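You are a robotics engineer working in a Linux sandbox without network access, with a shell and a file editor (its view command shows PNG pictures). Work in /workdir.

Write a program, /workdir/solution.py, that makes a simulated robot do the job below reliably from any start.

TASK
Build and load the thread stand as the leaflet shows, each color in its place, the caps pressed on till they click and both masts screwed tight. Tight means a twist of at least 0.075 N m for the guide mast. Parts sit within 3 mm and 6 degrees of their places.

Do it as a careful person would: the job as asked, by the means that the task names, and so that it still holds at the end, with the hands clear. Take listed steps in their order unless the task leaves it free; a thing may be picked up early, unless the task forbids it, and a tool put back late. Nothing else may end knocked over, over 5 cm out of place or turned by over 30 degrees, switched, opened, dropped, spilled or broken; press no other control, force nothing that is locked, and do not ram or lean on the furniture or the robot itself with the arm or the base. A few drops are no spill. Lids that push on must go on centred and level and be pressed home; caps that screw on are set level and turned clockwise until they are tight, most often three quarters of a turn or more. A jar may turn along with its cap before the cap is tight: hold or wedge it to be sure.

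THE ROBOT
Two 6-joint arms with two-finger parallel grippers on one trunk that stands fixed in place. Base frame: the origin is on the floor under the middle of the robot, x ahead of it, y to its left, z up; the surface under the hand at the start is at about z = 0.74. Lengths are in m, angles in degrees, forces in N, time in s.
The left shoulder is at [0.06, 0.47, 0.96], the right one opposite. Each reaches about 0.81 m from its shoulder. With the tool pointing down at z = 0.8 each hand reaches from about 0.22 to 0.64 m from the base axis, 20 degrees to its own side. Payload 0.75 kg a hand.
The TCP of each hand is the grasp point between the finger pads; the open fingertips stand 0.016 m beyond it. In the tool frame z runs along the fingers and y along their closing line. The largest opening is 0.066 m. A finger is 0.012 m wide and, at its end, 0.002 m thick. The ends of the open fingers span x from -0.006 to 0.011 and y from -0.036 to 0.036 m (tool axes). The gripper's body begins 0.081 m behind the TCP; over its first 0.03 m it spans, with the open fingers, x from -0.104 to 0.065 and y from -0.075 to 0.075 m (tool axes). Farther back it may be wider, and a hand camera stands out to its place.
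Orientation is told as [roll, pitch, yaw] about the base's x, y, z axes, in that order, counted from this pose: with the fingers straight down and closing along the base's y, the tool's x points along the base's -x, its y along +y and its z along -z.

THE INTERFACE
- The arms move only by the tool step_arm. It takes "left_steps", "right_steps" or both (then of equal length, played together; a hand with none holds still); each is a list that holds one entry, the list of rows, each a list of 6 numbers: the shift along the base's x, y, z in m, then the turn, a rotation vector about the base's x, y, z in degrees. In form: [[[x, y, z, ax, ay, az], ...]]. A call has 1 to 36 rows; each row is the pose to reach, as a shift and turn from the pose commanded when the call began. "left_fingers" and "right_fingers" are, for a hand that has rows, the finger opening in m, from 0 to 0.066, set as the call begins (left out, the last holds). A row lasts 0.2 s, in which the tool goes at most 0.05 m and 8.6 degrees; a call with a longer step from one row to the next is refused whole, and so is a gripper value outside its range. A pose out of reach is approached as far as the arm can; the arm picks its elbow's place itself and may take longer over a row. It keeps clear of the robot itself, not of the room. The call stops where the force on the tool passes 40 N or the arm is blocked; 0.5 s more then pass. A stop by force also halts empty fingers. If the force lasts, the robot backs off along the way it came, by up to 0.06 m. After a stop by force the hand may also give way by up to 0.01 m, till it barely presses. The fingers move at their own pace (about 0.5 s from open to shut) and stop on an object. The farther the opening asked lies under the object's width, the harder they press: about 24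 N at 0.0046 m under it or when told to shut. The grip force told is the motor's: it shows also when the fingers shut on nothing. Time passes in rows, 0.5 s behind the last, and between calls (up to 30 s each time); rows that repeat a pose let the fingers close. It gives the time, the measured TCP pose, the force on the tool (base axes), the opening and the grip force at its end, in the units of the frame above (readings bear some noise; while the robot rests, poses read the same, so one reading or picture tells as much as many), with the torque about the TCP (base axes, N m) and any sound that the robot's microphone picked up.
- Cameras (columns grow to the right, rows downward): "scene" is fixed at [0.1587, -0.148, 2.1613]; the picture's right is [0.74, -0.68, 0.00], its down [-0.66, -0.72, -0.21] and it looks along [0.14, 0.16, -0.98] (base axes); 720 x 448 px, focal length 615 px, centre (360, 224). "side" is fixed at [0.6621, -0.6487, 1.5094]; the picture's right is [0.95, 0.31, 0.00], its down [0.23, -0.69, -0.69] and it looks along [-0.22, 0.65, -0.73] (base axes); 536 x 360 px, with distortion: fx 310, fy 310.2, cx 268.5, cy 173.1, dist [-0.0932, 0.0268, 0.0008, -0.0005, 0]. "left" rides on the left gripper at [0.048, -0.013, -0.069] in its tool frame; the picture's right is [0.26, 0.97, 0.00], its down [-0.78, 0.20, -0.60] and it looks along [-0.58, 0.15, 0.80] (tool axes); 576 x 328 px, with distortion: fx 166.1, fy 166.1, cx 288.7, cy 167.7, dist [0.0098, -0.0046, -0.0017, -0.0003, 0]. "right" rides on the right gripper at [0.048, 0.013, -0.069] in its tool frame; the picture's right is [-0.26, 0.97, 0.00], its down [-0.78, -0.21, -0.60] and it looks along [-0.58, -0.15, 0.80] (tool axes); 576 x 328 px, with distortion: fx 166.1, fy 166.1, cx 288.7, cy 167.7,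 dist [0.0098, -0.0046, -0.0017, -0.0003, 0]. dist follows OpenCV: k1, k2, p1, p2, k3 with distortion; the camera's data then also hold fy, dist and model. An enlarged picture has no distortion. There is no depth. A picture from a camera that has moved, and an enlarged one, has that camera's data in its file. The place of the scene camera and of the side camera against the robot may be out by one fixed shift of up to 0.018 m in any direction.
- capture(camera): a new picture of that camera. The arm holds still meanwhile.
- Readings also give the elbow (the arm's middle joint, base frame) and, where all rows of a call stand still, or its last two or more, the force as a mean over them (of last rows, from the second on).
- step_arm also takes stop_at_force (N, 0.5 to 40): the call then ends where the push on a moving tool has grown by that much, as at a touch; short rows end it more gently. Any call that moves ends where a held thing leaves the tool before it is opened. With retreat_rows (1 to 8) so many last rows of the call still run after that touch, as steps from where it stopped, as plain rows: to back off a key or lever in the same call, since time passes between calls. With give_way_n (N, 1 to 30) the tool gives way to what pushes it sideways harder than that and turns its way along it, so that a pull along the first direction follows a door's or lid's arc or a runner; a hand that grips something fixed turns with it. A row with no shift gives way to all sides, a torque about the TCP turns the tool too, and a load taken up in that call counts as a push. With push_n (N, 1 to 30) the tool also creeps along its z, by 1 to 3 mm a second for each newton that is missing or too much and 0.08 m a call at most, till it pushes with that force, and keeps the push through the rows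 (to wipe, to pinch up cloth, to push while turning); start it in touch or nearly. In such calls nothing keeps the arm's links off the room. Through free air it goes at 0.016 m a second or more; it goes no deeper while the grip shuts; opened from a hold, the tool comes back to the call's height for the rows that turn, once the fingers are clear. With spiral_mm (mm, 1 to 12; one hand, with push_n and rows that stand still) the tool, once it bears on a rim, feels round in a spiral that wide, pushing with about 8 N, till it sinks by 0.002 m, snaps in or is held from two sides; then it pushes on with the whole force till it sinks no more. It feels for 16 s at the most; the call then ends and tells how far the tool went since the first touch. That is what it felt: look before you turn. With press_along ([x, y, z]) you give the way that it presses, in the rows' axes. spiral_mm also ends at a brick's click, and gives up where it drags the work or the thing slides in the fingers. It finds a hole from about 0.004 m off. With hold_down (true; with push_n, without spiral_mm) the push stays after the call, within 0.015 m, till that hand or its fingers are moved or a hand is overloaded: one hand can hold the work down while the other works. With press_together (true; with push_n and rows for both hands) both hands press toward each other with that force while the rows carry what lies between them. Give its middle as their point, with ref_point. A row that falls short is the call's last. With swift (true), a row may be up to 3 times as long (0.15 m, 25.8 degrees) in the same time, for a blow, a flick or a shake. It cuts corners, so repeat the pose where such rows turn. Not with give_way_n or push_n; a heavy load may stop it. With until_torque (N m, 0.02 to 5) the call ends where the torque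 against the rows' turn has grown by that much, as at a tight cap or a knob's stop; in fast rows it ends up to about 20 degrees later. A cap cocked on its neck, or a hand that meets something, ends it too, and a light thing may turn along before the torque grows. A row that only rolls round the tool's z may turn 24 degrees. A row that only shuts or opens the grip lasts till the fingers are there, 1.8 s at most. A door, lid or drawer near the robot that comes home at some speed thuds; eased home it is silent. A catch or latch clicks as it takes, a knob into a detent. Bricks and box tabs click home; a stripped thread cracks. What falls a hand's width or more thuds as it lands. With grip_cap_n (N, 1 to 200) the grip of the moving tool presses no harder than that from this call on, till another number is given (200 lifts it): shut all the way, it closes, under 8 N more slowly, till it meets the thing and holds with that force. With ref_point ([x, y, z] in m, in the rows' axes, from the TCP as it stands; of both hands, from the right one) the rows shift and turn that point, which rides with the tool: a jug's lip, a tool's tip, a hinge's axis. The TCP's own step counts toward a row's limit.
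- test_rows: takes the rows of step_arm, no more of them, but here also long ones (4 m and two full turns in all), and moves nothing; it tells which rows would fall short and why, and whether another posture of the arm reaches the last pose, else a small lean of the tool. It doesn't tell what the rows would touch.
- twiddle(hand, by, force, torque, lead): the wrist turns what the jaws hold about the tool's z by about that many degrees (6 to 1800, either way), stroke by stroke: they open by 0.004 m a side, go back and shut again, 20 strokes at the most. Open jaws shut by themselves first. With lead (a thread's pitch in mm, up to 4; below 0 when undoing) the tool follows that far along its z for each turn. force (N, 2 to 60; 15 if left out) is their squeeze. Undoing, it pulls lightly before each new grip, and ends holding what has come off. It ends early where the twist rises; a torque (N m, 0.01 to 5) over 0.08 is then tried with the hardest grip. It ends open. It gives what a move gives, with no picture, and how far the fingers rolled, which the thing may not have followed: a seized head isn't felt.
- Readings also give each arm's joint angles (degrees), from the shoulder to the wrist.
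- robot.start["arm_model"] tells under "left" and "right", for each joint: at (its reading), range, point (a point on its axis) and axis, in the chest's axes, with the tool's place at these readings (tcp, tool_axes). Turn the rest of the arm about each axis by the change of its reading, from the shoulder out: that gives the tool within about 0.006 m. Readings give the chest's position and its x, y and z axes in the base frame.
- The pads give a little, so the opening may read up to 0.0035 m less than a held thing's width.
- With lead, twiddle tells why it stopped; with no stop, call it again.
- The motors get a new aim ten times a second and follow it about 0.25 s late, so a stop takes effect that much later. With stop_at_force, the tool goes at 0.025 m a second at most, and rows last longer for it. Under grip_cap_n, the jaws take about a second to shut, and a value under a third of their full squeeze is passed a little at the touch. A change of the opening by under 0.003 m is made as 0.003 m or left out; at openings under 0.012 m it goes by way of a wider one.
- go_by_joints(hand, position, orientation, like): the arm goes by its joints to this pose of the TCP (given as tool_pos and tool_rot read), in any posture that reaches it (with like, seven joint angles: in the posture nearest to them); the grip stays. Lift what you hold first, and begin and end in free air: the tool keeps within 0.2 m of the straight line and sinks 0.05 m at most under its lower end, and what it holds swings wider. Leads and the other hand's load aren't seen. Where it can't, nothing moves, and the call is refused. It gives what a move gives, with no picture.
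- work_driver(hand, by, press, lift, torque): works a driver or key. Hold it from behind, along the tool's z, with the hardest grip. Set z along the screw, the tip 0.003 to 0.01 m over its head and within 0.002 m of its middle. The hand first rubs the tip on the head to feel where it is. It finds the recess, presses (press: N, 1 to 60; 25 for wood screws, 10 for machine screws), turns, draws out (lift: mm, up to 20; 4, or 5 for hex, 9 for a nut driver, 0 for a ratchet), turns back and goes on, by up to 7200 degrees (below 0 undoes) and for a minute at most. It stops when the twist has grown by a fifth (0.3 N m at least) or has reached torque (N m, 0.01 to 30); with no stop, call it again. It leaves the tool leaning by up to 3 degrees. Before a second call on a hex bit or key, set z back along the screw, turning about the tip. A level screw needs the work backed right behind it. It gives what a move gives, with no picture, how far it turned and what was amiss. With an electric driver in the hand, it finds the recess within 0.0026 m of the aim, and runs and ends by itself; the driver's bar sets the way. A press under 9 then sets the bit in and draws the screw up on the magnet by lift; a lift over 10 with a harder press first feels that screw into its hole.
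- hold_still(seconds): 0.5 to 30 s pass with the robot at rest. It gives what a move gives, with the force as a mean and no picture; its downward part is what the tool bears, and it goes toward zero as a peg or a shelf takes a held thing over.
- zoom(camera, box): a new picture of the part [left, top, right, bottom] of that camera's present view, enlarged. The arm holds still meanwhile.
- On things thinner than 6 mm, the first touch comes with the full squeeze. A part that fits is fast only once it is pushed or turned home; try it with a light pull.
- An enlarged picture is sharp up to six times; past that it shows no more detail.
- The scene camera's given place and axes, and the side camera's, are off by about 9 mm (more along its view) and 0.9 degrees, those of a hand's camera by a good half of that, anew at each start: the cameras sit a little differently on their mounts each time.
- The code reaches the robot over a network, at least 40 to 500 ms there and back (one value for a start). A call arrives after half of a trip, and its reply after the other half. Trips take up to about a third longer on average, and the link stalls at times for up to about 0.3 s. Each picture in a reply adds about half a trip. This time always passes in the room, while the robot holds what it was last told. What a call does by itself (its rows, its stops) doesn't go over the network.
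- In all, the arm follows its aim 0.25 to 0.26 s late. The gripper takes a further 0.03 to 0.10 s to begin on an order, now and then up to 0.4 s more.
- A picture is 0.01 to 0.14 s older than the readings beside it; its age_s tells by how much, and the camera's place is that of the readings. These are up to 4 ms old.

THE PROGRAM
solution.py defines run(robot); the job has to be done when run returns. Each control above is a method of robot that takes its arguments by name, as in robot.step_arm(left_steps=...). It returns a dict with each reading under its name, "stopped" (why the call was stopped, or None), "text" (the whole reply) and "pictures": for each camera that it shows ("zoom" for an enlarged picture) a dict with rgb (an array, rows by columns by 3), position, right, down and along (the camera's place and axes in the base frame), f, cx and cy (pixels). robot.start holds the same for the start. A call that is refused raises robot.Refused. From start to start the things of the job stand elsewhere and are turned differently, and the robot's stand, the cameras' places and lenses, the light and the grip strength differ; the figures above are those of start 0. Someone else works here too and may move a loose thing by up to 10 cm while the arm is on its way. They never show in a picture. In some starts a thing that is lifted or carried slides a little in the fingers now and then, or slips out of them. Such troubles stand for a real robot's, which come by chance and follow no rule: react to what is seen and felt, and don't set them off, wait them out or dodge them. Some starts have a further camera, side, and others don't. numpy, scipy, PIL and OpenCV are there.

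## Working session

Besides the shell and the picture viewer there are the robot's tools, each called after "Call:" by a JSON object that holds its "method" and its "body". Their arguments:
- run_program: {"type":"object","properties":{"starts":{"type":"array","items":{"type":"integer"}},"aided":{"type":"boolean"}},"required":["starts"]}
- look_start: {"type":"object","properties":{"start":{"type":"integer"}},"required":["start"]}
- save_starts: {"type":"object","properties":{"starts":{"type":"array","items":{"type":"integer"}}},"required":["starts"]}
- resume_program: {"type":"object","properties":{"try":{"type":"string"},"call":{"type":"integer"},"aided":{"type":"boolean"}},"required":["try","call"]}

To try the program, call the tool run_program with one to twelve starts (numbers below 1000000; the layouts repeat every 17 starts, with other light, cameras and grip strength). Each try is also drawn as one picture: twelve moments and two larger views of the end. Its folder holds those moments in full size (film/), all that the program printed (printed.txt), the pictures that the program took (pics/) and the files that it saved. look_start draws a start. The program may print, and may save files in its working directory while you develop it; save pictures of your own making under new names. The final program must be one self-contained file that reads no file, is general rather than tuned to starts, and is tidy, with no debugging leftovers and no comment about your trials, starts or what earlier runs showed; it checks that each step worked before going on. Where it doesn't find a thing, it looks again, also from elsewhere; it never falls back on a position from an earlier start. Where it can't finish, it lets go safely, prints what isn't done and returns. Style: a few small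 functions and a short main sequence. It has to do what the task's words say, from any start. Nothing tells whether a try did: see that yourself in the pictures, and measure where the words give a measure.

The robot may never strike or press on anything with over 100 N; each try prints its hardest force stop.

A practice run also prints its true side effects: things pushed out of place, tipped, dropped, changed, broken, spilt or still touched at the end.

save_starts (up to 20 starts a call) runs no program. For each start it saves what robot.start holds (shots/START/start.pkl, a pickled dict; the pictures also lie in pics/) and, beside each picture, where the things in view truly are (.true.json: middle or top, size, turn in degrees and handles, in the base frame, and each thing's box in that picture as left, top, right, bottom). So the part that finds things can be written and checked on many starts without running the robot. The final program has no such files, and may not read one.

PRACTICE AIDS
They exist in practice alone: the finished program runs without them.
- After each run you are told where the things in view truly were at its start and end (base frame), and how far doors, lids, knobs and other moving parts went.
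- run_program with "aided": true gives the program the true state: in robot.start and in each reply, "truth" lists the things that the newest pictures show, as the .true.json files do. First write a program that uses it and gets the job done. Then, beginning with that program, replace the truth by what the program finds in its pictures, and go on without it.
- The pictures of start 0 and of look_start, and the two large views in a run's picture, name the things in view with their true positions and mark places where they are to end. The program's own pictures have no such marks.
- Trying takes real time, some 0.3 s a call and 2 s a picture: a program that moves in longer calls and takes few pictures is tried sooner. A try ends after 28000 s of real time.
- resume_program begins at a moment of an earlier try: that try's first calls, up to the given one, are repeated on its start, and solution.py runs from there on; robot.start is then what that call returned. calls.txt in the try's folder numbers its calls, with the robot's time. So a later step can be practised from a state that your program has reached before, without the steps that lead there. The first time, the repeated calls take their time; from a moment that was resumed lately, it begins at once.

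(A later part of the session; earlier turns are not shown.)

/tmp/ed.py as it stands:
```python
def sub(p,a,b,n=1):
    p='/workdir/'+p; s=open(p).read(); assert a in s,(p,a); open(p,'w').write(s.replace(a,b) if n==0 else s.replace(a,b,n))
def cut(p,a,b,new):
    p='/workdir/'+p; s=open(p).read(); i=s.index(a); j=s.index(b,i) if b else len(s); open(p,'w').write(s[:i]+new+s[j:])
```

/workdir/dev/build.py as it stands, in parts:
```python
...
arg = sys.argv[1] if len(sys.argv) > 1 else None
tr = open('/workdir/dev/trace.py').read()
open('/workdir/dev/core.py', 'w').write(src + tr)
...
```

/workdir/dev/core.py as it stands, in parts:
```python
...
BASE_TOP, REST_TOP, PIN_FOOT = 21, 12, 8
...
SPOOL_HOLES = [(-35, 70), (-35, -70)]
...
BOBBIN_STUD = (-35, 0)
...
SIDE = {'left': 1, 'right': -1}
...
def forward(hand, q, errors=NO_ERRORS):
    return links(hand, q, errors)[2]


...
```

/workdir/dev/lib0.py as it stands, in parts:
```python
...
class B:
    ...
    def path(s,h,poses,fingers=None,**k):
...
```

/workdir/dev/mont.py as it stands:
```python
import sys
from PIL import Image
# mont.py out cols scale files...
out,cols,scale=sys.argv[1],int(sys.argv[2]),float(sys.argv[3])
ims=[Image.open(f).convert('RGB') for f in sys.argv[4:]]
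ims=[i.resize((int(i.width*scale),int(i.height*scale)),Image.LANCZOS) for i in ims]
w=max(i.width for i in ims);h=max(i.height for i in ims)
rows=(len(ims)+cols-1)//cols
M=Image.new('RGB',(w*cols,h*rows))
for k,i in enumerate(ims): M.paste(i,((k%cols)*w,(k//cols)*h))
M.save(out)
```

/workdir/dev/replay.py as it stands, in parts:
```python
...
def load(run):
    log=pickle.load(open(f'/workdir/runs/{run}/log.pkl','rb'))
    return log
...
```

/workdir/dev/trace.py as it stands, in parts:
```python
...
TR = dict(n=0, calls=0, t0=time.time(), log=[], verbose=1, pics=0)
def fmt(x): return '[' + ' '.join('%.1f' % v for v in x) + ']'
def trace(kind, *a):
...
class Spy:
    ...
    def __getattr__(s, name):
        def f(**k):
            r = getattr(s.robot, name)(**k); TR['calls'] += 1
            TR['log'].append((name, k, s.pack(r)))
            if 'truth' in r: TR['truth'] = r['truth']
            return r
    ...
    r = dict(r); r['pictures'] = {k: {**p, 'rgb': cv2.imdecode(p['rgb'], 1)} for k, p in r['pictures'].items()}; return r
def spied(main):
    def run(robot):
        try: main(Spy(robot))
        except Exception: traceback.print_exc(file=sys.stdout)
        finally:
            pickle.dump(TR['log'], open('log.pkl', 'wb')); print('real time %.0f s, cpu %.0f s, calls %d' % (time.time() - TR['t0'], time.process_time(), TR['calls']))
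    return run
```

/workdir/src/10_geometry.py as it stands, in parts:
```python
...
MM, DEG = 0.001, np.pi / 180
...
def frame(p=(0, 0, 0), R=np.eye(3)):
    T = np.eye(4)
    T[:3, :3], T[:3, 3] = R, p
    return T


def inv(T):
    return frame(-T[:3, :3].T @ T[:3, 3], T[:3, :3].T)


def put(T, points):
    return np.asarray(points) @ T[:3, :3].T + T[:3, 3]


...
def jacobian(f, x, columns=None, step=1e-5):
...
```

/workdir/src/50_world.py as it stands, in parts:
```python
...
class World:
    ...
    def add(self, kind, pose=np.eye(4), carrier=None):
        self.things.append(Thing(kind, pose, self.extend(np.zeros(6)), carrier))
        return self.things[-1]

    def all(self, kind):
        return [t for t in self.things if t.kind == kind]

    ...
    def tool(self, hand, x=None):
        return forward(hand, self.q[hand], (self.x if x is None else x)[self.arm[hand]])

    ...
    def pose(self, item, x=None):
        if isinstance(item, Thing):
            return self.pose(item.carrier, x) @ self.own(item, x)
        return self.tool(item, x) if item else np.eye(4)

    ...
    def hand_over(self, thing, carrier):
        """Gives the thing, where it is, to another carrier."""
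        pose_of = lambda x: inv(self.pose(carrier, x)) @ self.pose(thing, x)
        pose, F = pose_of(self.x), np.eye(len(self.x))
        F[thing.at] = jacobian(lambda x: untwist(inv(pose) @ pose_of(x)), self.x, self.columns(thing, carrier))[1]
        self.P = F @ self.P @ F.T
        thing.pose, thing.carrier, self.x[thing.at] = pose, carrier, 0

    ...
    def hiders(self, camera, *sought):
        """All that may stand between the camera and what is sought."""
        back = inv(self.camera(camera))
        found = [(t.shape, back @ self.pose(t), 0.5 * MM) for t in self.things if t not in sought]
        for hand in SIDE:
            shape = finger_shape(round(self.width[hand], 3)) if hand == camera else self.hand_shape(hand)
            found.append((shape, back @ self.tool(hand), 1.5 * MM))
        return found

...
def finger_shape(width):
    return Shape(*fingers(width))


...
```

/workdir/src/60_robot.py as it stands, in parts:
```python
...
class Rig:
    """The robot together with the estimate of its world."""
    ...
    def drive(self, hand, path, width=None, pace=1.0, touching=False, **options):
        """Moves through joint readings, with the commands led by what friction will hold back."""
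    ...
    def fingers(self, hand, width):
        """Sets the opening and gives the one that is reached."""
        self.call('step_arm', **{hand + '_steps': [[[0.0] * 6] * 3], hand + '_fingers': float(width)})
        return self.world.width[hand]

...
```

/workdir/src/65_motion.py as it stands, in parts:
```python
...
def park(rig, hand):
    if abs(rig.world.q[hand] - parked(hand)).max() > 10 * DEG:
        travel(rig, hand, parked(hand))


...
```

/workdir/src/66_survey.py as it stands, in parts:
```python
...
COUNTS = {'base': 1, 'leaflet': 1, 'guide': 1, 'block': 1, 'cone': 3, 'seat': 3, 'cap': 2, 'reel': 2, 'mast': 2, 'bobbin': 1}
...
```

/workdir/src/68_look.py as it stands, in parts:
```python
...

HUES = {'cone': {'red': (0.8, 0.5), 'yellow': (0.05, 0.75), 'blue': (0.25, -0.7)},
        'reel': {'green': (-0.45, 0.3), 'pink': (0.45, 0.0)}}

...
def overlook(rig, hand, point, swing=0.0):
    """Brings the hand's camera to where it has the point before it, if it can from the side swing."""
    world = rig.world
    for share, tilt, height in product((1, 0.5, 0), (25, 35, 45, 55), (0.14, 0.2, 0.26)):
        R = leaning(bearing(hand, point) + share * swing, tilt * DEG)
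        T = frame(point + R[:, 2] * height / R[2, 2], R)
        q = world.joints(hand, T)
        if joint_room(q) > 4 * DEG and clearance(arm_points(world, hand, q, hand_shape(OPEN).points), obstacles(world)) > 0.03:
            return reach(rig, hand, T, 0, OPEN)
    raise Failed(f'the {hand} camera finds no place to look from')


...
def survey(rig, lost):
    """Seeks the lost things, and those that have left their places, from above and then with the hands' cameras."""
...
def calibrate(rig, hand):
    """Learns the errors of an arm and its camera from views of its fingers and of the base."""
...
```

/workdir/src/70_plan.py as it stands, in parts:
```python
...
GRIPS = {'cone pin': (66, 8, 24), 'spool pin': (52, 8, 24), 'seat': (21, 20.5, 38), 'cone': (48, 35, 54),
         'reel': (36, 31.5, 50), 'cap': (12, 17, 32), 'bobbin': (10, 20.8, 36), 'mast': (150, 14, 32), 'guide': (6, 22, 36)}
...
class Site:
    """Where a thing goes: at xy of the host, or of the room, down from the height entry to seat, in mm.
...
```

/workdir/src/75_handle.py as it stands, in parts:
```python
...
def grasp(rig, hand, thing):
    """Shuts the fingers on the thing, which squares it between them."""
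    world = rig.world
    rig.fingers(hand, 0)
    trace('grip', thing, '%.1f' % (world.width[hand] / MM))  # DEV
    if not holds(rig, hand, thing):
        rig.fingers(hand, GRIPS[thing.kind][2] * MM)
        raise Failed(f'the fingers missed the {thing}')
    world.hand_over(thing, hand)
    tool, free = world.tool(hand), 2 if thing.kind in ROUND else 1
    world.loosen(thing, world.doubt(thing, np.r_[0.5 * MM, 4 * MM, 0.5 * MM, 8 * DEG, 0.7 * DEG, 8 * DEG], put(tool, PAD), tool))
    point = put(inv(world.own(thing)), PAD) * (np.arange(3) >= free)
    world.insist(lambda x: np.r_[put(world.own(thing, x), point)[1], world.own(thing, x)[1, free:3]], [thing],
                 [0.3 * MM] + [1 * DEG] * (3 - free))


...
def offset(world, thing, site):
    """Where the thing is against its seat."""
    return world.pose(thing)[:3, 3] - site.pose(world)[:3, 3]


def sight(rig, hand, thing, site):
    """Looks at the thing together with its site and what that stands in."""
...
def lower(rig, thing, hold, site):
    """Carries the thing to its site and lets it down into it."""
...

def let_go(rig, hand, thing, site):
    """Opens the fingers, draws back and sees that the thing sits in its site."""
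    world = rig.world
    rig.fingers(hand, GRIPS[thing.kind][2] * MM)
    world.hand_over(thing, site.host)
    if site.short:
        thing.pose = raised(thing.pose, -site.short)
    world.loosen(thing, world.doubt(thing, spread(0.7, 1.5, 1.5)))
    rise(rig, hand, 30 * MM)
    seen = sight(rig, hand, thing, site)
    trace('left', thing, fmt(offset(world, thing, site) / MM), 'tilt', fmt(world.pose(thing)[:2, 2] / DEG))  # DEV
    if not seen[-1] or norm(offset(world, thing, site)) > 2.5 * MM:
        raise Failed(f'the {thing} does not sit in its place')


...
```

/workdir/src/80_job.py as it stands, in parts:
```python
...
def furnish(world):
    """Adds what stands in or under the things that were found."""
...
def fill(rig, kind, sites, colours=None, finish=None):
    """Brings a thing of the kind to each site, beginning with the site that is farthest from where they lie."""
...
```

Call:
{"method": "run_program", "body": {"starts": [28,17,22]}}

```text
start 28: the program ran to its end; ended at 179 s after 92 calls; force stops 0; side effects: none; picture: runs/020_start28/film.png
truly, at the start (base frame, m): thread stand base middle [0.478, -0.012, 0.759], turned -89.0 degrees; cone pin middle [0.434, -0.219, 0.791], turned -100.0 degrees; cone seat middle [0.313, 0.318, 0.756], turned -86.0 degrees; thread cone middle [0.409, 0.382, 0.775], turned -174.0 degrees; cone pin middle [0.425, -0.268, 0.791], turned -100.0 degrees; cone seat middle [0.356, 0.081, 0.756], turned -49.0 degrees; thread cone middle [0.437, 0.205, 0.775], turned -92.0 degrees; cone pin middle [0.416, -0.317, 0.791], turned -100.0 degrees; cone seat middle [0.356, 0.205, 0.756], turned 122.0 degrees; thread cone middle [0.501, 0.315, 0.775], turned 166.0 degrees; spool pin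 middle [0.38, -0.234, 0.784], turned -100.0 degrees; thread reel middle [0.626, 0.375, 0.765], turned -17.0 degrees; spool pin middle [0.371, -0.284, 0.784], turned -100.0 degrees; thread reel middle [0.588, 0.483, 0.765], turned 153.0 degrees; wound bobbin middle [0.3, -0.203, 0.746], turned -169.0 degrees; thread guide middle [0.614, 0.035, 0.756], turned -94.0 degrees
truly, at the end (base frame, m): thread stand base middle [0.478, -0.012, 0.759], turned -89.0 degrees; cone pin middle [0.513, -0.012, 0.793], turned -134.0 degrees; cone seat middle [0.313, 0.318, 0.756], turned -86.0 degrees; thread cone middle [0.409, 0.382, 0.775], turned -174.0 degrees; cone pin middle [0.425, -0.268, 0.791], turned -100.0 degrees; cone seat middle [0.513, -0.012, 0.778], turned -56.0 degrees; thread cone middle [0.514, -0.012, 0.801], turned -50.0 degrees; cone pin middle [0.416, -0.317, 0.791], turned -100.0 degrees; cone seat middle [0.356, 0.205, 0.756], turned 122.0 degrees; thread cone middle [0.501, 0.315, 0.775], turned 166.0 degrees; spool pin middle [0.38, -0.234, 0.784], turned -100.0 degrees; thread reel middle [0.626, 0.375, 0.765], turned -17.0 degrees; spool pin middle [0.371, -0.284, 0.784], turned -100.0 degrees; thread reel middle [0.588, 0.483, 0.765], turned 153.0 degrees; wound bobbin middle [0.3, -0.203, 0.746], turned -169.0 degrees; thread guide middle [0.614, 0.035, 0.756], turned -94.0 degrees
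4 -0.58  0.56  0.09  0.09  0.3 ] F [-10.4 2.5 2.9] w 54.0 
   see 58 #77 l cone n246 sh 0.83 sur 1.0 d[-0.5 -0.6 -0.2] r[0.0 -0.2 2.4]
   drive #78 l t154 slack [ 0.04  0.88  0.98 -0.61 -0.36  0.83] err [ 0.21 -0.22  0.58 -0.41 -0.11  0.63] F [2.8 -0.2 3.8] w 54.0 
#78 at [-1.9 1.4 1.0]
#79 grip yellow cone 34.4
   drive #80 l t157 slack [-0.05 -1.12 -0.2  -0.55  0.08  0.49] err [ 0.03 -0.02  0.2  -0.75 -0.17  0.69] F [-2.3 1.3 -7.3] w 34.4 
   see 59 #81 l cone n227 sh 0.80 sur 1.0 d[-0.2 1.3 -0.2] r[0.2 -0.2 0.4]
#81 == leg yellow cone left cost 0.3 goal held t157
   drive #82 l t162 slack [-0.05  0.41  0.98  0.06 -0.07  0.16] err [ 0.12 -0.69  0.58 -0.14  0.18 -0.04] F [3.7 -3.3 4.3] w 34.4 
   see 60 #83 l base n78 sh 0.80 sur 0.8 d[-1.3 -1.4 -0.6] r[0.1 0.1 -0.0]
   see 61 #83 l cone_pin n17 sh 0.87 sur 0.3 d[-0.0 0.1 -0.1] r[0.2 -0.4 0.0]
   see 62 #83 l cone n224 sh 0.77 sur 0.7 d[-0.0 0.1 -0.3] r[-0.2 -0.1 -3.5]
   drive #84 l t164 slack [-0.18  0.6   1.1   0.1  -0.41  0.17] err [-0.01 -0.5   0.7  -0.1  -0.16  0.37] F [3.8 -3.5 4.3] w 34.4 
   see 63 #85 l base n85 sh 0.82 sur 0.7 d[0.1 -1.2 -0.3] r[0.1 0.1 -0.1]
   see 64 #85 l cone_pin n8 sh 0.00 sur 0.0 d[0.0 0.0 0.0] r[0.0 0.0 0.0]
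   see 65 #85 l cone n224 sh 0.76 sur 0.4 d[-0.0 0.0 -0.1] r[-0.1 -0.0 -0.2]
#85 over [0.3 -0.6 79.8]
   drive #86 l t166 slack [-0.27  0.93  0.65  0.45 -0.02 -0.16] err [-0.1  -0.17  0.25  0.25  0.23  0.04] F [2.7 -2.6 3.3] w 34.4 
#86 read [1.3 -1.2 59.2] [2.7 -2.6 3.3]
   see 66 #87 l base n91 sh 0.76 sur 0.6 d[0.2 -0.6 -0.2] r[0.1 0.0 -0.1]
   see 67 #87 l cone_pin n0 sh 0.00 sur 0.0 d[0.0 0.0 0.0] r[0.0 0.0 0.0]
   see 68 #87 l cone n230 sh 0.77 sur 0.5 d[0.0 0.1 -0.1] r[-0.0 -0.1 0.3]
#87 seen [0.3 -0.8 59.3] entry 73
   drive #88 l t169 slack [-0.22  1.11  1.    0.48 -0.33 -0.56] err [-0.05  0.01  0.6   0.28 -0.08 -0.36] F [0.1 1.7 6.9] w 34.4 
#88 down [2.1 -2.5 2.0] [0.1 1.7 6.9]
   drive #90 l t172 slack [-0.18 -1.77  0.46  0.2  -0.24 -0.43] err [-0.01 -0.67  0.86  0.4  -0.49 -0.63] F [-2.7 2.1 -5.7] w 54.4 
   see 69 #91 l base n100 sh 0.85 sur 0.4 d[-0.1 -0.4 0.1] r[-0.1 0.0 -0.1]
   see 70 #91 l cone_pin n25 sh 0.27 sur 1.7 d[-0.2 0.2 1.3] r[-2.0 -2.3 -0.1] MOVED 49
   see 71 #91 l cone n211 sh 0.71 sur 2.5 d[0.4 -1.7 4.0] r[0.8 0.6 -0.2]
#91 left yellow cone [1.1 -0.7 1.7] tilt [-1.1 0.5]
   drive #92 l t179 slack [-1.64  1.07  1.57  0.17 -0.6  -1.5 ] err [-1.47  2.17  1.17  0.37 -0.85 -1.7 ] F [0.2 -8.2 3.8] w 54.4 
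real time 179 s, cpu 45 s, calls 92

start 17: the program ran to its end; ended at 73 s after 32 calls; force stops 0; side effects: none; picture: runs/020_start17/film.png
truly, at the start (base frame, m): thread stand base middle [0.468, 0.061, 0.759], turned -84.0 degrees; cone pin middle [0.533, -0.159, 0.791], turned -104.0 degrees; cone seat middle [0.414, 0.306, 0.756], turned 6.0 degrees; thread cone middle [0.564, 0.338, 0.775], turned 146.0 degrees; cone pin middle [0.521, -0.208, 0.791], turned -104.0 degrees; cone seat middle [0.321, 0.059, 0.756], turned 83.0 degrees; thread cone middle [0.699, 0.26, 0.775], turned -1.0 degrees; cone pin middle [0.508, -0.256, 0.791], turned -104.0 degrees; cone seat middle [0.337, 0.381, 0.756], turned 1.0 degrees; thread cone middle [0.427, 0.394, 0.775], turned 168.0 degrees; spool pin middle [0.478, -0.171, 0.784], turned -104.0 degrees; thread reel middle [0.465, 0.493, 0.765], turned 62.0 degrees; spool pin middle [0.466, -0.22, 0.784], turned -104.0 degrees; thread reel middle [0.348, 0.48, 0.765], turned -20.0 degrees; wound bobbin middle [0.483, -0.37, 0.746], turned 80.0 degrees; thread guide middle [0.64, 0.045, 0.756], turned -89.0 degrees
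truly, at the end (base frame, m): thread stand base middle [0.468, 0.061, 0.759], turned -84.0 degrees; cone pin middle [0.533, -0.159, 0.791], turned -104.0 degrees; cone seat middle [0.414, 0.306, 0.756], turned 6.0 degrees; thread cone middle [0.564, 0.338, 0.775], turned 146.0 degrees; cone pin middle [0.521, -0.208, 0.791], turned -104.0 degrees; cone seat middle [0.321, 0.059, 0.756], turned 83.0 degrees; thread cone middle [0.642, 0.283, 0.775], turned -1.0 degrees; cone pin middle [0.508, -0.256, 0.791], turned -104.0 degrees; cone seat middle [0.337, 0.381, 0.756], turned 1.0 degrees; thread cone middle [0.427, 0.394, 0.775], turned 168.0 degrees; spool pin middle [0.478, -0.171, 0.784], turned -104.0 degrees; thread reel middle [0.465, 0.493, 0.765], turned 62.0 degrees; spool pin middle [0.466, -0.22, 0.784], turned -104.0 degrees; thread reel middle [0.348, 0.48, 0.765], turned -20.0 degrees; wound bobbin middle [0.483, -0.37, 0.746], turned 80.0 degrees; thread guide middle [0.64, 0.045, 0.756], turned -89.0 degrees
 sh 0.80 sur 0.7 d[-1.8 -0.6 -1.7] r[-0.1 0.4 0.3]
   drive #17 r t41 slack [-0.25 -1.32  0.09  0.49  0.02 -0.52] err [-0.08 -0.22 -0.31  0.29  0.27 -0.32] F [8.7 7.6 -3.1] w 66.0 
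   see 21 #18 r base n273 sh 0.80 sur 0.9 d[0.3 1.7 0.9] r[0.0 0.2 -0.0]
   drive #19 r t46 slack [-0.46  0.77  0.95  0.12 -0.27 -0.46] err [-0.63  1.87  0.55  0.32 -0.52 -0.66] F [1.1 7.9 3.5] w 66.0 
   drive #20 l t50 slack [ 0.08 -0.04  0.54  0.33 -1.46 -0.01] err [-0.09 -1.14  0.94  0.53 -1.21 -0.21] F [-8.0 5.6 1.1] w 66.0 
   see 22 #21 l finger n76 sh 1.00 sur 1.7 d[-3.6 4.4 4.6] r[0.2 0.1 0.2]
   see 23 #22 l base n259 sh 0.87 sur 1.2 d[8.5 2.8 -1.1] r[0.4 1.1 -0.2]
   drive #23 l t57 slack [-0.16  0.54  0.3   0.55 -0.21 -0.18] err [ 0.01 -0.56  0.7   0.35 -0.46  0.02] F [-7.5 10.7 -1.9] w 66.0 
   see 24 #24 l base n268 sh 0.82 sur 0.6 d[0.0 -1.7 0.8] r[-0.2 -0.3 0.1]
   drive #25 l t62 slack [ 0.28 -1.15  1.14 -0.98 -0.8   0.94] err [ 0.11 -0.05  0.74 -0.78 -0.55  0.74] F [9.3 -5.2 -1.7] w 66.0 
   see 25 #26 l base n258 sh 0.81 sur 0.6 d[0.1 -0.5 0.9] r[-0.2 0.1 -0.2]
   drive #27 l t66 slack [ 0.39  1.37 -1.4   0.1   0.53  0.04] err [ 0.22  0.27 -1.   -0.1   0.78  0.24] F [-14.5 4.2 1.1] w 66.0 
   see 26 #28 l cone n218 sh 0.71 sur 1.9 d[0.4 1.5 -2.6] r[0.3 -0.2 0.1]
#28 hue cone [-0.05  0.42]
   drive #29 l t69 slack [ 0.09 -0.5   0.42  0.31 -0.41 -0.09] err [-0.08  0.6   0.02  0.51 -0.16 -0.29] F [11.5 -4.0 -1.6] w 66.0 
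   see 27 #30 l cone n220 sh 0.83 sur 1.9 d[1.6 0.8 -2.1] r[0.0 0.0 -1.0]
#30 hue cone [0.32 0.18]
   drive #31 l t72 slack [ 0.16  0.05  0.75  0.5  -0.71 -0.5 ] err [-0.01  1.15  0.35  0.7  -0.46 -0.7 ] F [10.2 -3.2 -1.2] w 66.0 
   see 28 #32 l cone n215 sh 0.85 sur 0.8 d[-0.3 0.6 -0.8] r[-0.1 0.1 -0.5]
#32 hue cone [ 0.03 -0.28]
Traceback (most recent call last):
  File "solution.py", line 1459, in run
    try: main(Spy(robot))
         ~~~~^^^^^^^^^^^^
  File "solution.py", line 1466, in run
    rig=Rig(robot); prepare(rig); w=rig.world; base=w.all('base')[0]
                    ~~~~~~~^^^^^
  File "solution.py", line 1386, in prepare
    tell_colours(rig, kind)
    ~~~~~~~~~~~~^^^^^^^^^^^
  File "solution.py", line 1074, in tell_colours
    overlook(rig, hand, world.pose(thing)[:3, 3])
    ~~~~~~~~^^^^^^^^^^^^^^^^^^^^^^^^^^^^^^^^^^^^^
  File "solution.py", line 1029, in overlook
    raise Failed(f'the {hand} camera finds no place to look from')
<run_path>.Failed: the left camera finds no place to look from
real time 80 s, cpu 26 s, calls 32

start 22: the program ran to its end; ended at 76 s after 32 calls; force stops 0; side effects: none; picture: runs/020_start22/film.png
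truly, at the start (base frame, m): thread stand base middle [0.47, -0.112, 0.759], turned -90.0 degrees; cone pin middle [0.49, -0.344, 0.791], turned -92.0 degrees; cone seat middle [0.389, 0.142, 0.756], turned -122.0 degrees; thread cone middle [0.651, 0.109, 0.775], turned 107.0 degrees; cone pin middle [0.489, -0.394, 0.791], turned -92.0 degrees; cone seat middle [0.351, 0.22, 0.756], turned 94.0 degrees; thread cone middle [0.499, 0.18, 0.775], turned 117.0 degrees; cone pin middle [0.487, -0.444, 0.791], turned -92.0 degrees; cone seat middle [0.565, 0.304, 0.756], turned 52.0 degrees; thread cone middle [0.467, 0.095, 0.775], turned 151.0 degrees; spool pin middle [0.44, -0.367, 0.784], turned -92.0 degrees; thread reel middle [0.312, 0.357, 0.765], turned 6.0 degrees; spool pin middle [0.438, -0.417, 0.784], turned -92.0 degrees; thread reel middle [0.615, 0.206, 0.765], turned 52.0 degrees; wound bobbin middle [0.686, -0.35, 0.746], turned 55.0 degrees; thread guide middle [0.616, -0.084, 0.756], turned -105.0 degrees
truly, at the end (base frame, m): thread stand base middle [0.47, -0.112, 0.759], turned -90.0 degrees; cone pin middle [0.49, -0.344, 0.791], turned -92.0 degrees; cone seat middle [0.389, 0.142, 0.756], turned -122.0 degrees; thread cone middle [0.651, 0.109, 0.775], turned 107.0 degrees; cone pin middle [0.489, -0.394, 0.791], turned -92.0 degrees; cone seat middle [0.351, 0.22, 0.756], turned 94.0 degrees; thread cone middle [0.499, 0.18, 0.775], turned 117.0 degrees; cone pin middle [0.487, -0.444, 0.791], turned -92.0 degrees; cone seat middle [0.565, 0.304, 0.756], turned 52.0 degrees; thread cone middle [0.467, 0.095, 0.775], turned 151.0 degrees; spool pin middle [0.44, -0.367, 0.784], turned -92.0 degrees; thread reel middle [0.312,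 0.357, 0.765], turned 6.0 degrees; spool pin middle [0.438, -0.417, 0.784], turned -92.0 degrees; thread reel middle [0.615, 0.206, 0.765], turned 52.0 degrees; wound bobbin middle [0.686, -0.35, 0.746], turned 55.0 degrees; thread guide middle [0.616, -0.084, 0.756], turned -105.0 degrees
 0.79 sur 1.0 d[2.1 0.7 2.4] r[0.3 -0.9 -0.2]
   drive #17 r t43 slack [-0.25 -1.11  0.36  0.72  0.13 -0.87] err [-0.08 -0.01 -0.04  0.52  0.38 -0.67] F [7.1 4.1 -3.0] w 65.9 
   see 21 #18 r base n259 sh 0.76 sur 0.7 d[0.1 -0.1 -0.1] r[-0.1 0.2 0.0]
   drive #19 r t47 slack [-0.37  0.6   0.57  0.02  0.28 -0.36] err [-0.54  1.7   0.17  0.22  0.03 -0.56] F [0.5 8.5 2.7] w 65.9 
   drive #20 l t52 slack [-0.18 -0.76  2.32 -0.   -2.61 -0.23] err [-0.35 -1.86  2.72 -0.2  -2.36 -0.43] F [-9.7 11.1 -0.5] w 65.9 
   see 22 #21 l finger n62 sh 0.99 sur 4.0 d[-11.2 2.8 16.4] r[-0.0 0.1 0.1]
   see 23 #22 l base n273 sh 0.78 sur 0.4 d[-0.4 -4.0 1.2] r[0.1 -0.3 -0.1]
   drive #23 l t59 slack [-0.02  1.49 -1.42  0.7   0.93 -0.12] err [ 0.15  0.39 -1.02  0.5   0.68  0.08] F [-4.1 10.9 0.1] w 65.9 
   see 24 #24 l base n280 sh 0.81 sur 0.9 d[-2.8 0.7 -1.8] r[0.1 0.2 -0.1]
   drive #25 l t64 slack [ 0.04  0.57  0.08 -0.32 -0.2   0.54] err [-0.13 -0.53  0.48 -0.12 -0.45  0.34] F [-15.4 13.7 -1.8] w 65.9 
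   see 25 #26 l base n268 sh 0.84 sur 0.8 d[1.4 -2.4 1.0] r[-0.1 -0.0 0.1]
   drive #27 l t68 slack [ 0.27 -0.07  0.49  0.63 -0.83 -0.77] err [ 0.1   1.03  0.09  0.43 -0.58 -0.57] F [9.2 -6.5 -1.3] w 65.9 
   see 26 #28 l cone n222 sh 0.78 sur 1.3 d[1.0 0.4 -2.1] r[-0.1 0.1 0.5]
#28 hue cone [0.04 0.48]
   drive #29 l t72 slack [ 0.06  0.9  -0.92  0.18  0.26 -0.04] err [-0.11 -0.2  -0.52  0.38  0.01 -0.24] F [-14.7 9.1 0.2] w 65.9 
   see 27 #30 l cone n222 sh 0.83 sur 1.7 d[0.7 -0.6 -2.2] r[0.0 -0.1 0.7]
#30 hue cone [0.41 0.27]
   drive #31 l t75 slack [ 0.   -0.52  0.14 -0.18 -0.05  0.55] err [ 0.17  0.58 -0.26 -0.38  0.2   0.75] F [9.3 -6.9 -1.9] w 65.9 
   see 28 #32 l cone n221 sh 0.85 sur 0.5 d[-0.3 0.6 0.0] r[0.0 0.1 -0.1]
#32 hue cone [ 0.05 -0.19]
Traceback (most recent call last):
  File "solution.py", line 1459, in run
    try: main(Spy(robot))
         ~~~~^^^^^^^^^^^^
  File "solution.py", line 1466, in run
    rig=Rig(robot); prepare(rig); w=rig.world; base=w.all('base')[0]
                    ~~~~~~~^^^^^
  File "solution.py", line 1386, in prepare
    tell_colours(rig, kind)
    ~~~~~~~~~~~~^^^^^^^^^^^
  File "solution.py", line 1074, in tell_colours
    overlook(rig, hand, world.pose(thing)[:3, 3])
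    ~~~~~~~~^^^^^^^^^^^^^^^^^^^^^^^^^^^^^^^^^^^^^
  File "solution.py", line 1029, in overlook
    raise Failed(f'the {hand} camera finds no place to look from')
<run_path>.Failed: the left camera finds no place to look from
real time 77 s, cpu 28 s, calls 32
```

```bash
cd /workdir; python3 - <<'EOF'
import sys; sys.path.insert(0,'/tmp')
from ed import *
sub('src/68_look.py',"(25, 35, 45, 55), (0.14","(25, 35, 10, 45, 55, -5), (0.14")
sub('dev/trace.py',"""def spied(main):
    def run(robot):
        try: main(Spy(robot))
        except Exception: traceback.print_exc(file=sys.stdout)
        finally:
            pickle.dump(TR['log'], open('log.pkl', 'wb')); print(""","""def spied(main):
    def run(robot):
        out = sys.stdout; sys.stdout = open('trace.txt', 'w', buffering=1)
        try: main(Spy(robot))
        except Exception as e: traceback.print_exc(file=sys.stdout); out.write('EXC %r\\n' % e)
        finally:
            sys.stdout = out
            for l in open('trace.txt'):
                if l[0] not in ' #T' or l.startswith('Trying'): print(l[:110].rstrip())
            pickle.dump(TR['log'], open('log.pkl', 'wb')); print(""")
EOF
grep -v drive runs/020_start28/printed.txt | sed -n '13,200p' | cut -c1-120 | head -90
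```

```text
   see 7 #11 s seat n91 sh 0.84 sur 0.3 d[0.2 0.7 1.0] r[0.1 -0.0 0.0]
   see 8 #11 s seat n92 sh 0.78 sur 0.4 d[0.3 1.2 1.3] r[0.0 -0.2 0.0]
#11 scan cap |117,139,140,89,93,91
   see 9 #11 s cap n76 sh 0.93 sur 0.5 d[-0.4 0.0 -2.3] r[0.1 -0.1 -0.0]
   see 10 #11 s cap n79 sh 0.91 sur 0.2 d[-0.2 0.2 -0.4] r[0.1 0.2 -0.0]
#11 scan reel |135,130,107,88,81,70
   see 11 #11 s reel n96 sh 0.78 sur 0.5 d[0.2 0.4 1.3] r[0.4 -0.0 0.0]
   see 12 #11 s reel n97 sh 0.79 sur 0.4 d[0.1 -1.0 0.4] r[-0.2 -0.1 -0.0]
#11 scan mast |110,112,93,85,81,73
#11 scan bobbin |138,108,100,92
   see 13 #11 s bobbin n65 sh 0.77 sur 0.7 d[0.3 0.0 3.3] r[0.1 -0.2 0.0]
#11 scan block |112,68,72,63
   see 14 #11 s block n147 sh 0.82 sur 1.2 d[-0.2 -0.1 5.3] r[-0.5 0.1 0.7]
#11 scan cone |122,83,76,72
   see 15 #11 s cone n122 sh 0.46 sur 1.7 d[2.1 0.2 -4.0] r[-1.0 0.3 -0.0]
#11 scan mast |109,110,93,84,81,81
   see 16 #11 s mast n137 sh 0.64 sur 1.7 d[3.4 -2.6 1.0] r[-1.8 -1.1 -0.1]
   see 17 #11 s mast n142 sh 0.53 sur 1.5 d[-0.4 1.2 -2.1] r[0.6 -1.2 0.0]
   see 18 #13 r finger n86 sh 1.00 sur 1.4 d[1.8 -1.5 -4.7] r[-0.3 0.2 0.1]
   see 19 #14 r base n244 sh 0.92 sur 1.5 d[16.8 28.3 14.0] r[2.9 -0.6 -0.1]
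   see 20 #16 r base n267 sh 0.81 sur 0.7 d[0.6 1.1 0.3] r[0.3 -0.3 0.1]
   see 21 #18 r base n263 sh 0.79 sur 0.4 d[-0.4 0.4 0.2] r[-0.0 0.1 -0.0]
   see 22 #21 l finger n90 sh 0.99 sur 2.2 d[5.1 1.4 -7.2] r[-0.2 -0.1 0.5]
   see 23 #22 l base n274 sh 0.81 sur 2.2 d[8.5 11.7 6.1] r[-3.0 2.0 6.3]
   see 24 #24 l base n261 sh 0.78 sur 0.6 d[0.6 -0.2 -0.7] r[0.2 0.3 -0.1]
   see 25 #26 l base n264 sh 0.80 sur 1.4 d[-0.5 -0.3 1.4] r[-0.1 0.4 -0.0]
   see 26 #28 l cone n211 sh 0.80 sur 1.5 d[-1.8 -1.9 -1.9] r[0.2 -0.0 -0.1]
#28 hue cone [0.05 0.49]
   see 27 #30 l cone n214 sh 0.80 sur 1.1 d[3.2 3.1 -0.5] r[0.1 -0.1 0.1]
#30 hue cone [0.39 0.33]
   see 28 #32 l cone n221 sh 0.83 sur 1.5 d[0.4 -0.9 -1.2] r[-0.1 0.0 -0.6]
#32 hue cone [ 0.05 -0.17]
   see 29 #34 l reel n213 sh 0.86 sur 2.0 d[-0.5 -5.1 -1.2] r[-0.1 0.2 4.5] MOVED 7
#34 hue reel [0.35 0.17]
   see 30 #36 l reel n208 sh 0.89 sur 1.8 d[-0.6 -3.6 -0.9] r[-0.1 0.2 7.7]
#36 hue reel [-0.2  0.3]
['base', 'leaflet', 'guide', 'block', 'yellow cone', 'red cone', 'blue cone', 'seat', 'seat', 'seat', 'cap', 'cap', 'pin
#36 == leg cone pin right cost 0.9 goal  t76
   see 31 #39 r cone_pin n95 sh 0.87 sur 1.4 d[0.2 0.8 -3.0] r[0.2 -0.0 0.0]
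   see 32 #41 r cone_pin n94 sh 0.90 sur 0.5 d[-0.1 0.3 -1.0] r[-0.2 0.0 0.0]
#42 at [0.4 -1.0 0.8]
#43 grip cone pin 6.7
   see 33 #45 r cone_pin n75 sh 0.81 sur 0.3 d[0.2 0.4 -0.9] r[0.2 -0.1 -0.0]
#45 == leg cone pin right cost 0.4 goal held t93
   see 34 #47 r base n157 sh 0.80 sur 0.4 d[-0.1 -0.2 -0.3] r[-0.1 0.1 -0.0]
   see 35 #47 r cone_pin n56 sh 0.87 sur 0.8 d[0.0 0.4 -1.1] r[-0.9 0.0 -0.2]
   see 36 #49 r base n136 sh 0.83 sur 0.3 d[-0.1 -0.1 -0.2] r[-0.0 0.0 -0.0]
   see 37 #49 r cone_pin n56 sh 0.59 sur 1.1 d[0.1 -0.6 0.7] r[-1.9 -0.0 -0.3]
#49 over [-0.6 -0.6 18.5]
#50 read [0.9 -0.4 -1.4] [3.1 3.0 5.6]
   see 38 #51 r base n97 sh 0.87 sur 0.4 d[-0.0 -0.2 0.0] r[0.0 0.1 0.0]
   see 39 #51 r cone_pin n45 sh 0.54 sur 0.6 d[0.0 0.8 -0.1] r[0.8 0.1 -0.6]
#51 seen [0.7 -0.3 -0.8] entry 13
   see 40 #54 r base n97 sh 0.87 sur 1.3 d[0.4 -0.0 0.8] r[0.1 -0.1 0.0]
   see 41 #54 r cone_pin n85 sh 0.76 sur 2.8 d[2.3 -0.1 2.2] r[-0.8 -0.2 0.1]
#54 left cone pin [0.7 0.0 -1.9] tilt [0.5 0.3]
#54 == leg seat right cost 1.0 goal  t105
   see 42 #56 r seat n227 sh 0.75 sur 2.4 d[-0.4 0.9 -2.5] r[0.0 -0.1 -0.1]
   see 43 #58 r seat n248 sh 0.75 sur 0.4 d[0.0 0.0 -0.2] r[-0.0 -0.0 -0.1]
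#59 at [0.8 0.6 -0.0]
#60 grip seat 21.4
   see 44 #62 r seat n239 sh 0.79 sur 0.2 d[-0.0 -0.0 -0.7] r[-0.0 0.1 0.0]
#62 == leg seat right cost 0.5 goal held t119
   see 45 #64 r base n103 sh 0.86 sur 0.3 d[0.7 0.8 -0.2] r[-0.0 0.0 -0.0]
   see 46 #64 r cone_pin n60 sh 0.81 sur 0.6 d[0.3 -0.0 -0.8] r[0.1 0.0 -0.0]
   see 47 #64 r seat n168 sh 0.81 sur 0.2 d[-0.1 -0.1 -0.1] r[0.0 -0.1 0.1]
   see 48 #66 r base n115 sh 0.88 sur 0.2 d[0.5 0.5 -0.1] r[0.0 -0.0 0.1]
   see 49 #66 r cone_pin n36 sh 0.85 sur 0.6 d[0.2 -0.1 -0.0] r[-0.9 0.1 0.0]
   see 50 #66 r seat n198 sh 0.81 sur 0.2 d[-0.0 -0.0 -0.1] r[0.1 -0.1 -0.0]
#66 over [0.5 0.7 85.4]
#67 read [0.9 -0.4 62.0] [-0.4 -0.8 2.8]
   see 51 #68 r base n110 sh 0.91 sur 1.1 d[-0.7 -0.5 -0.5] r[-0.1 0.1 -0.0]
   see 52 #68 r cone_pin n21 sh 0.77 sur 0.3 d[0.1 -0.0 -0.0] r[0.0 0.6 -0.0]
   see 53 #68 r seat n237 sh 0.79 sur 0.3 d[0.0 -0.0 0.0] r[-0.0 -0.1 -0.4]
#68 seen [1.3 -0.2 62.5] entry 77
#69 down [-0.2 1.3 2.1] [-8.5 -9.9 8.2]
   see 54 #72 r base n100 sh 0.88 sur 1.4 d[-0.2 -0.6 1.0] r[0.1 -0.0 0.1]
   see 55 #72 r cone_pin n55 sh 0.76 sur 1.1 d[-0.5 0.2 1.1] r[-0.8 0.2 -0.0]
   see 56 #72 r seat n124 sh 0.83 sur 2.4 d[-0.4 0.6 5.6] r[0.5 0.2 0.2]
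#72 left seat [-0.5 0.2 1.3] tilt [0.1 -0.1]
#72 == leg yellow cone left cost 1.1 goal  t137
   see 57 #75 l cone n235 sh 0.81 sur 1.3 d[-0.7 -2.4 -1.0] r[-0.2 -0.1 0.2]
   see 58 #77 l cone n246 sh 0.83 sur 1.0 d[-0.5 -0.6 -0.2] r[0.0 -0.2 2.4]
#78 at [-1.9 1.4 1.0]
#79 grip yellow cone 34.4
   see 59 #81 l cone n227 sh 0.80 sur 1.0 d[-0.2 1.3 -0.2] r[0.2 -0.2 0.4]
#81 == leg yellow cone left cost 0.3 goal held t157
   see 60 #83 l base n78 sh 0.80 sur 0.8 d[-1.3 -1.4 -0.6] r[0.1 0.1 -0.0]
   see 61 #83 l cone_pin n17 sh 0.87 sur 0.3 d[-0.0 0.1 -0.1] r[0.2 -0.4 0.0]
   see 62 #83 l cone n224 sh 0.77 sur 0.7 d[-0.0 0.1 -0.3] r[-0.2 -0.1 -3.5]
```

```bash
cd /workdir; python3 dev/mont.py pics/m2.png 3 0.8 runs/020_start28/see_00{37,39,41,47,50,53,56,62,71}.jpg
```

```text
(no output)
```

View /workdir/pics/m2.png

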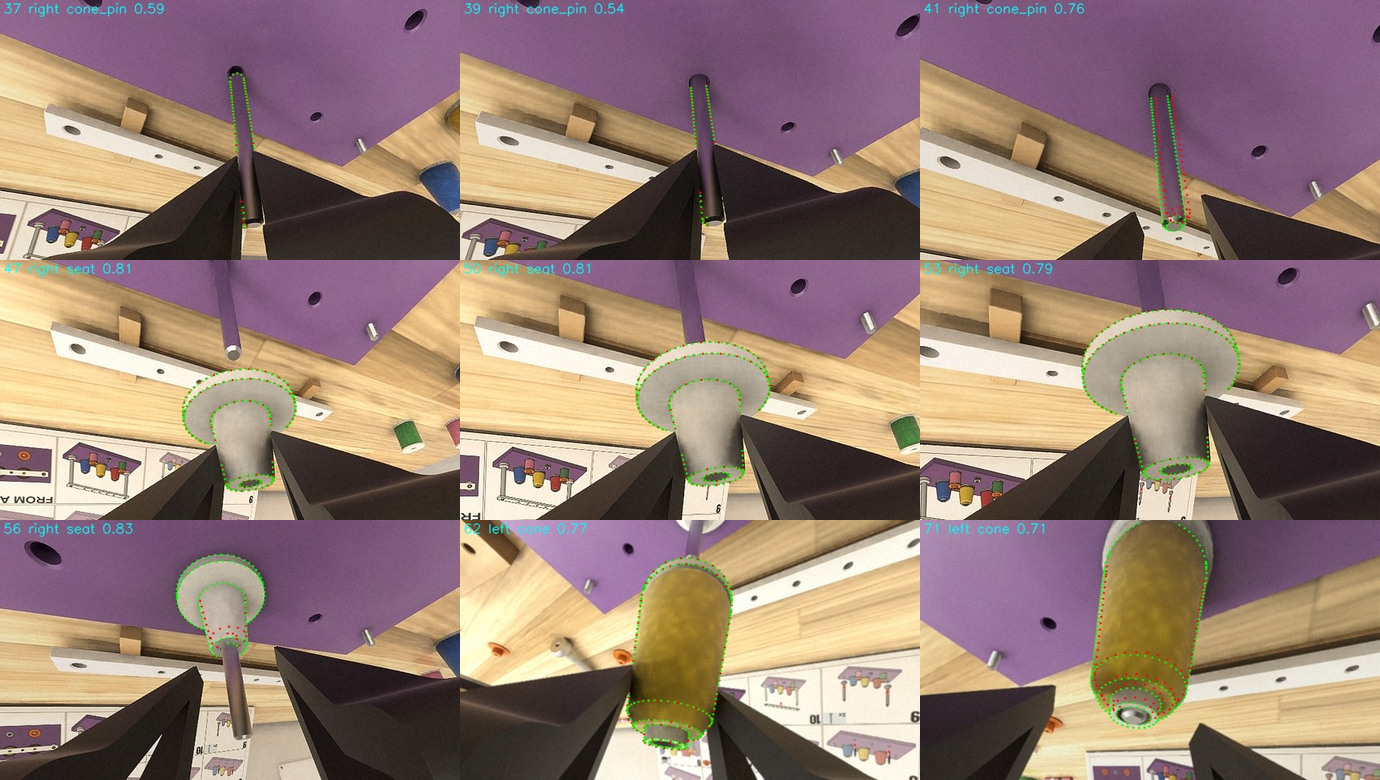

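```bash
cd /workdir; python3 - <<'EOF'
import pickle
log=pickle.load(open('runs/020_start28/log.pkl','rb'))
print(set(k for l in log for k in l[2]))
print(log[69][2]['text'])
print(set(l[2]['text'][-120:] for l in log if 'sound' in l[2]['text'].lower() or 'hear' in l[2]['text'].lower()))
EOF
cat runs/020_start28/calls.txt | sed -n '60,70p' | cut -c1-200
```

```text
{'text', '2.66 times; it has an f, cx and cy of its own', '2.88 times; it has an f, cx and cy of its own', '2.93 times; it has an f, cx and cy of its own', 'left_gripper_force', '1.48 times; it has an f, cx and cy of its own', '1.75 times; it has an f, cx and cy of its own', '1.53 times; it has an f, cx and cy of its own', 'right_elbow', '2.15 times; it has an f, cx and cy of its own', '2.29 times; it has an f, cx and cy of its own', "left joints allow a turn about the tool's z of", '2.68 times; it has an f, cx and cy of its own', '2.33 times; it has an f, cx and cy of its own', 'left_tool_rot', 'arm_model', '3.32 times; it has an f, cx and cy of its own', '1.62 times; it has an f, cx and cy of its own', '2.34 times; it has an f, cx and cy of its own', 'right_tool_rot', 'right_mean force', '1.70 times; it has an f, cx and cy of its own', 'chest position', '1.84 times; it has an f, cx and cy of its own', 'left_tool_pos', 'right_tool_pos', 'right_width', '1.41 times; it has an f, cx and cy of its own', '1.91 times; it has an f, cx and cy of its own', '2.31 times; it has an f, cx and cy of its own', 'chest axes', '1.96 times; it has an f, cx and cy of its own', '1.68 times; it has an f, cx and cy of its own', '1.50 times; it has an f, cx and cy of its own', 'clock', '2.95 times; it has an f, cx and cy of its own', '2.86 times; it has an f, cx and cy of its own', '3.34 times; it has an f, cx and cy of its own', 'left_mean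 force', "right joints allow a turn about the tool's z of", 'left_elbow', '1.26 times; it has an f, cx and cy of its own', 'right_gripper_force', 'right_ft_force', '2.97 times; it has an f, cx and cy of its own', 'stopped', 'left_torque', '1.81 times; it has an f, cx and cy of its own', 'left_joint angles', '1.23 times; it has an f, cx and cy of its own', '1.46 times; it has an f, cx and cy of its own', 'right_torque', 'left_width', 'right_joint angles', 'pictures', 'left_ft_force', '1.66 times; it has an f, cx and cy of its own', '1.71 times; it has an f, cx and cy of its own', '2.39 times; it has an f, cx and cy of its own'}
clock: 133.3
left_tool_pos: [0.0628, 0.2972, 1.02]
left_tool_rot: [0.0, -1.5, -90.1]
left_ft_force: [-0.3, -1.4, -0.1]
left_torque: [-0.03, -0.01, 0.01]
left_width: 0.0661
left_gripper_force: 0.0
left_joint angles: [89.1, -36.8, 0.0, 129.9, 0.0, 85.4, -1.0]
left_elbow: [0.0578, 0.6019, 1.236]
right_tool_pos: [0.5088, -0.0095, 0.7976]
right_tool_rot: [3.4, -37.5, 34.4]
right_ft_force: [-8.5, -9.9, 8.2]
right_torque: [-0.42, 0.29, -0.07]
right_width: 0.0214
right_gripper_force: 29.0
right_joint angles: [47.1, 49.0, 0.0, 72.3, -11.8, 21.7, 20.9]
right_elbow: [0.2412, -0.276, 1.1119]
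right joints allow a turn about the tool's z of: [150.0, -190.0]
chest position: [-0.0004, -0.0003, 0.9601]
chest axes: [[1.0, 0.0, 0.0002], [0.0, 1.0, 0.0001], [-0.0002, -0.0001, 1.0]]
set()
60 117.3 s step_arm
61 119.4 s step_arm
62 119.5 s zoom
63 123.9 s step_arm
64 124.0 s zoom
65 126.0 s step_arm
66 126.0 s zoom
67 128.4 s step_arm
68 128.5 s zoom
69 133.3 s step_arm
70 134.8 s step_arm
```

```bash
cd /workdir; python3 - <<'EOF'
import sys; sys.path.insert(0,'/tmp')
from ed import *
sub('src/50_world.py',"finger_shape(round(self.width[hand], 3))","finger_shape(round(self.width[hand] + 4 * MM, 3))")
sub('src/75_handle.py',"""    rig.fingers(hand, GRIPS[thing.kind][2] * MM)
    world.hand_over(thing, site.host)
""","""    world.hand_over(thing, site.host)
    rig.fingers(hand, GRIPS[thing.kind][2] * MM)
""")
sub('src/68_look.py',"""{'red': (0.8, 0.5), 'yellow': (0.05, 0.75), 'blue': (0.25, -0.7)},
        'reel': {'green': (-0.45, 0.3), 'pink': (0.45, 0.0)}}""","""{'red': (0.8, 0.6), 'yellow': (0, 1), 'blue': (0.2, -1)}, 'reel': {'green': (-0.6, 0.8), 'pink': (0.9, 0.4)}}""")
sub('dev/trace.py',"            if 'truth' in r:","""            extra = [l for l in r.get('text', '').splitlines() if not l.startswith(('clock', 'left', 'right', 'chest')) and name != 'zoom']
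            if extra: print('#%d TEXT' % TR['calls'], extra)
            if 'truth' in r:""")
sub('src/60_robot.py',"SAG = ","STIFFNESS = np.array([43, 265, 227, 10, 37, 10])          # N m per radian\nSAG = ")
sub('src/75_handle.py',"def let_go(",'''def press(rig, hand, point, force):
    """Presses straight down at a point that the hand holds, by bending each joint as far as that force would."""
    world = rig.world
    q, held = world.q[hand], put(inv(world.tool(hand)), point)
    slopes = jacobian(lambda q: put(forward(hand, q, world.x[world.arm[hand]]), held), q)[1]
    return rig.drive(hand, [q - force * slopes[2] / STIFFNESS], touching=True, pace=0.2)


def let_go(''')
EOF
cat > dev/t_cap.py <<'EOF'
def quick(rig):
    world = rig.world
    survey(rig, [world.add(kind, frame([0, 0, -1])) for kind, count in COUNTS.items() for _ in range(count)])
    furnish(world)
def cap_test(rig,hand,thing,site):
    w=rig.world
    for f in (5,5,5,5,5,5):
        r=press(rig,hand,w.pose(thing)[:3,3],f); print('press',fmt(offset(w,thing,site)/MM),fmt(r[hand+'_ft_force']),np.round(r[hand+'_torque'],2))
        sight(rig,hand,thing,site); print('  seen',fmt(offset(w,thing,site)/MM))
    rig.drive(hand,[w.q[hand]]); sight(rig,hand,thing,site); print('relaxed',fmt(offset(w,thing,site)/MM),fmt(rig.reading[hand+'_ft_force']))
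def run(robot):
    TR['verbose']=2
    rig=Rig(robot); quick(rig); w=rig.world; base=w.all('base')[0]
    for hand in ('right','left'): calibrate(rig,hand)
    pins = fill(rig, 'spool pin', [Site(base, xy, BASE_TOP, PIN_FOOT) for xy in SPOOL_HOLES[1:]])
    fill(rig, 'reel', [Site(pin, (0, 0), 76, 13) for pin in pins])
    fill(rig, 'cap', [Site(pin, (0, 0), 76, 65,3) for pin in pins],finish=cap_test)
    fill(rig, 'bobbin', [Site(base, BOBBIN_STUD, 38, BASE_TOP, 8)])
    for hand in SIDE: park(rig, hand)
EOF
python3 dev/build.py dev/t_cap.py
```

```text
1498 lines
```

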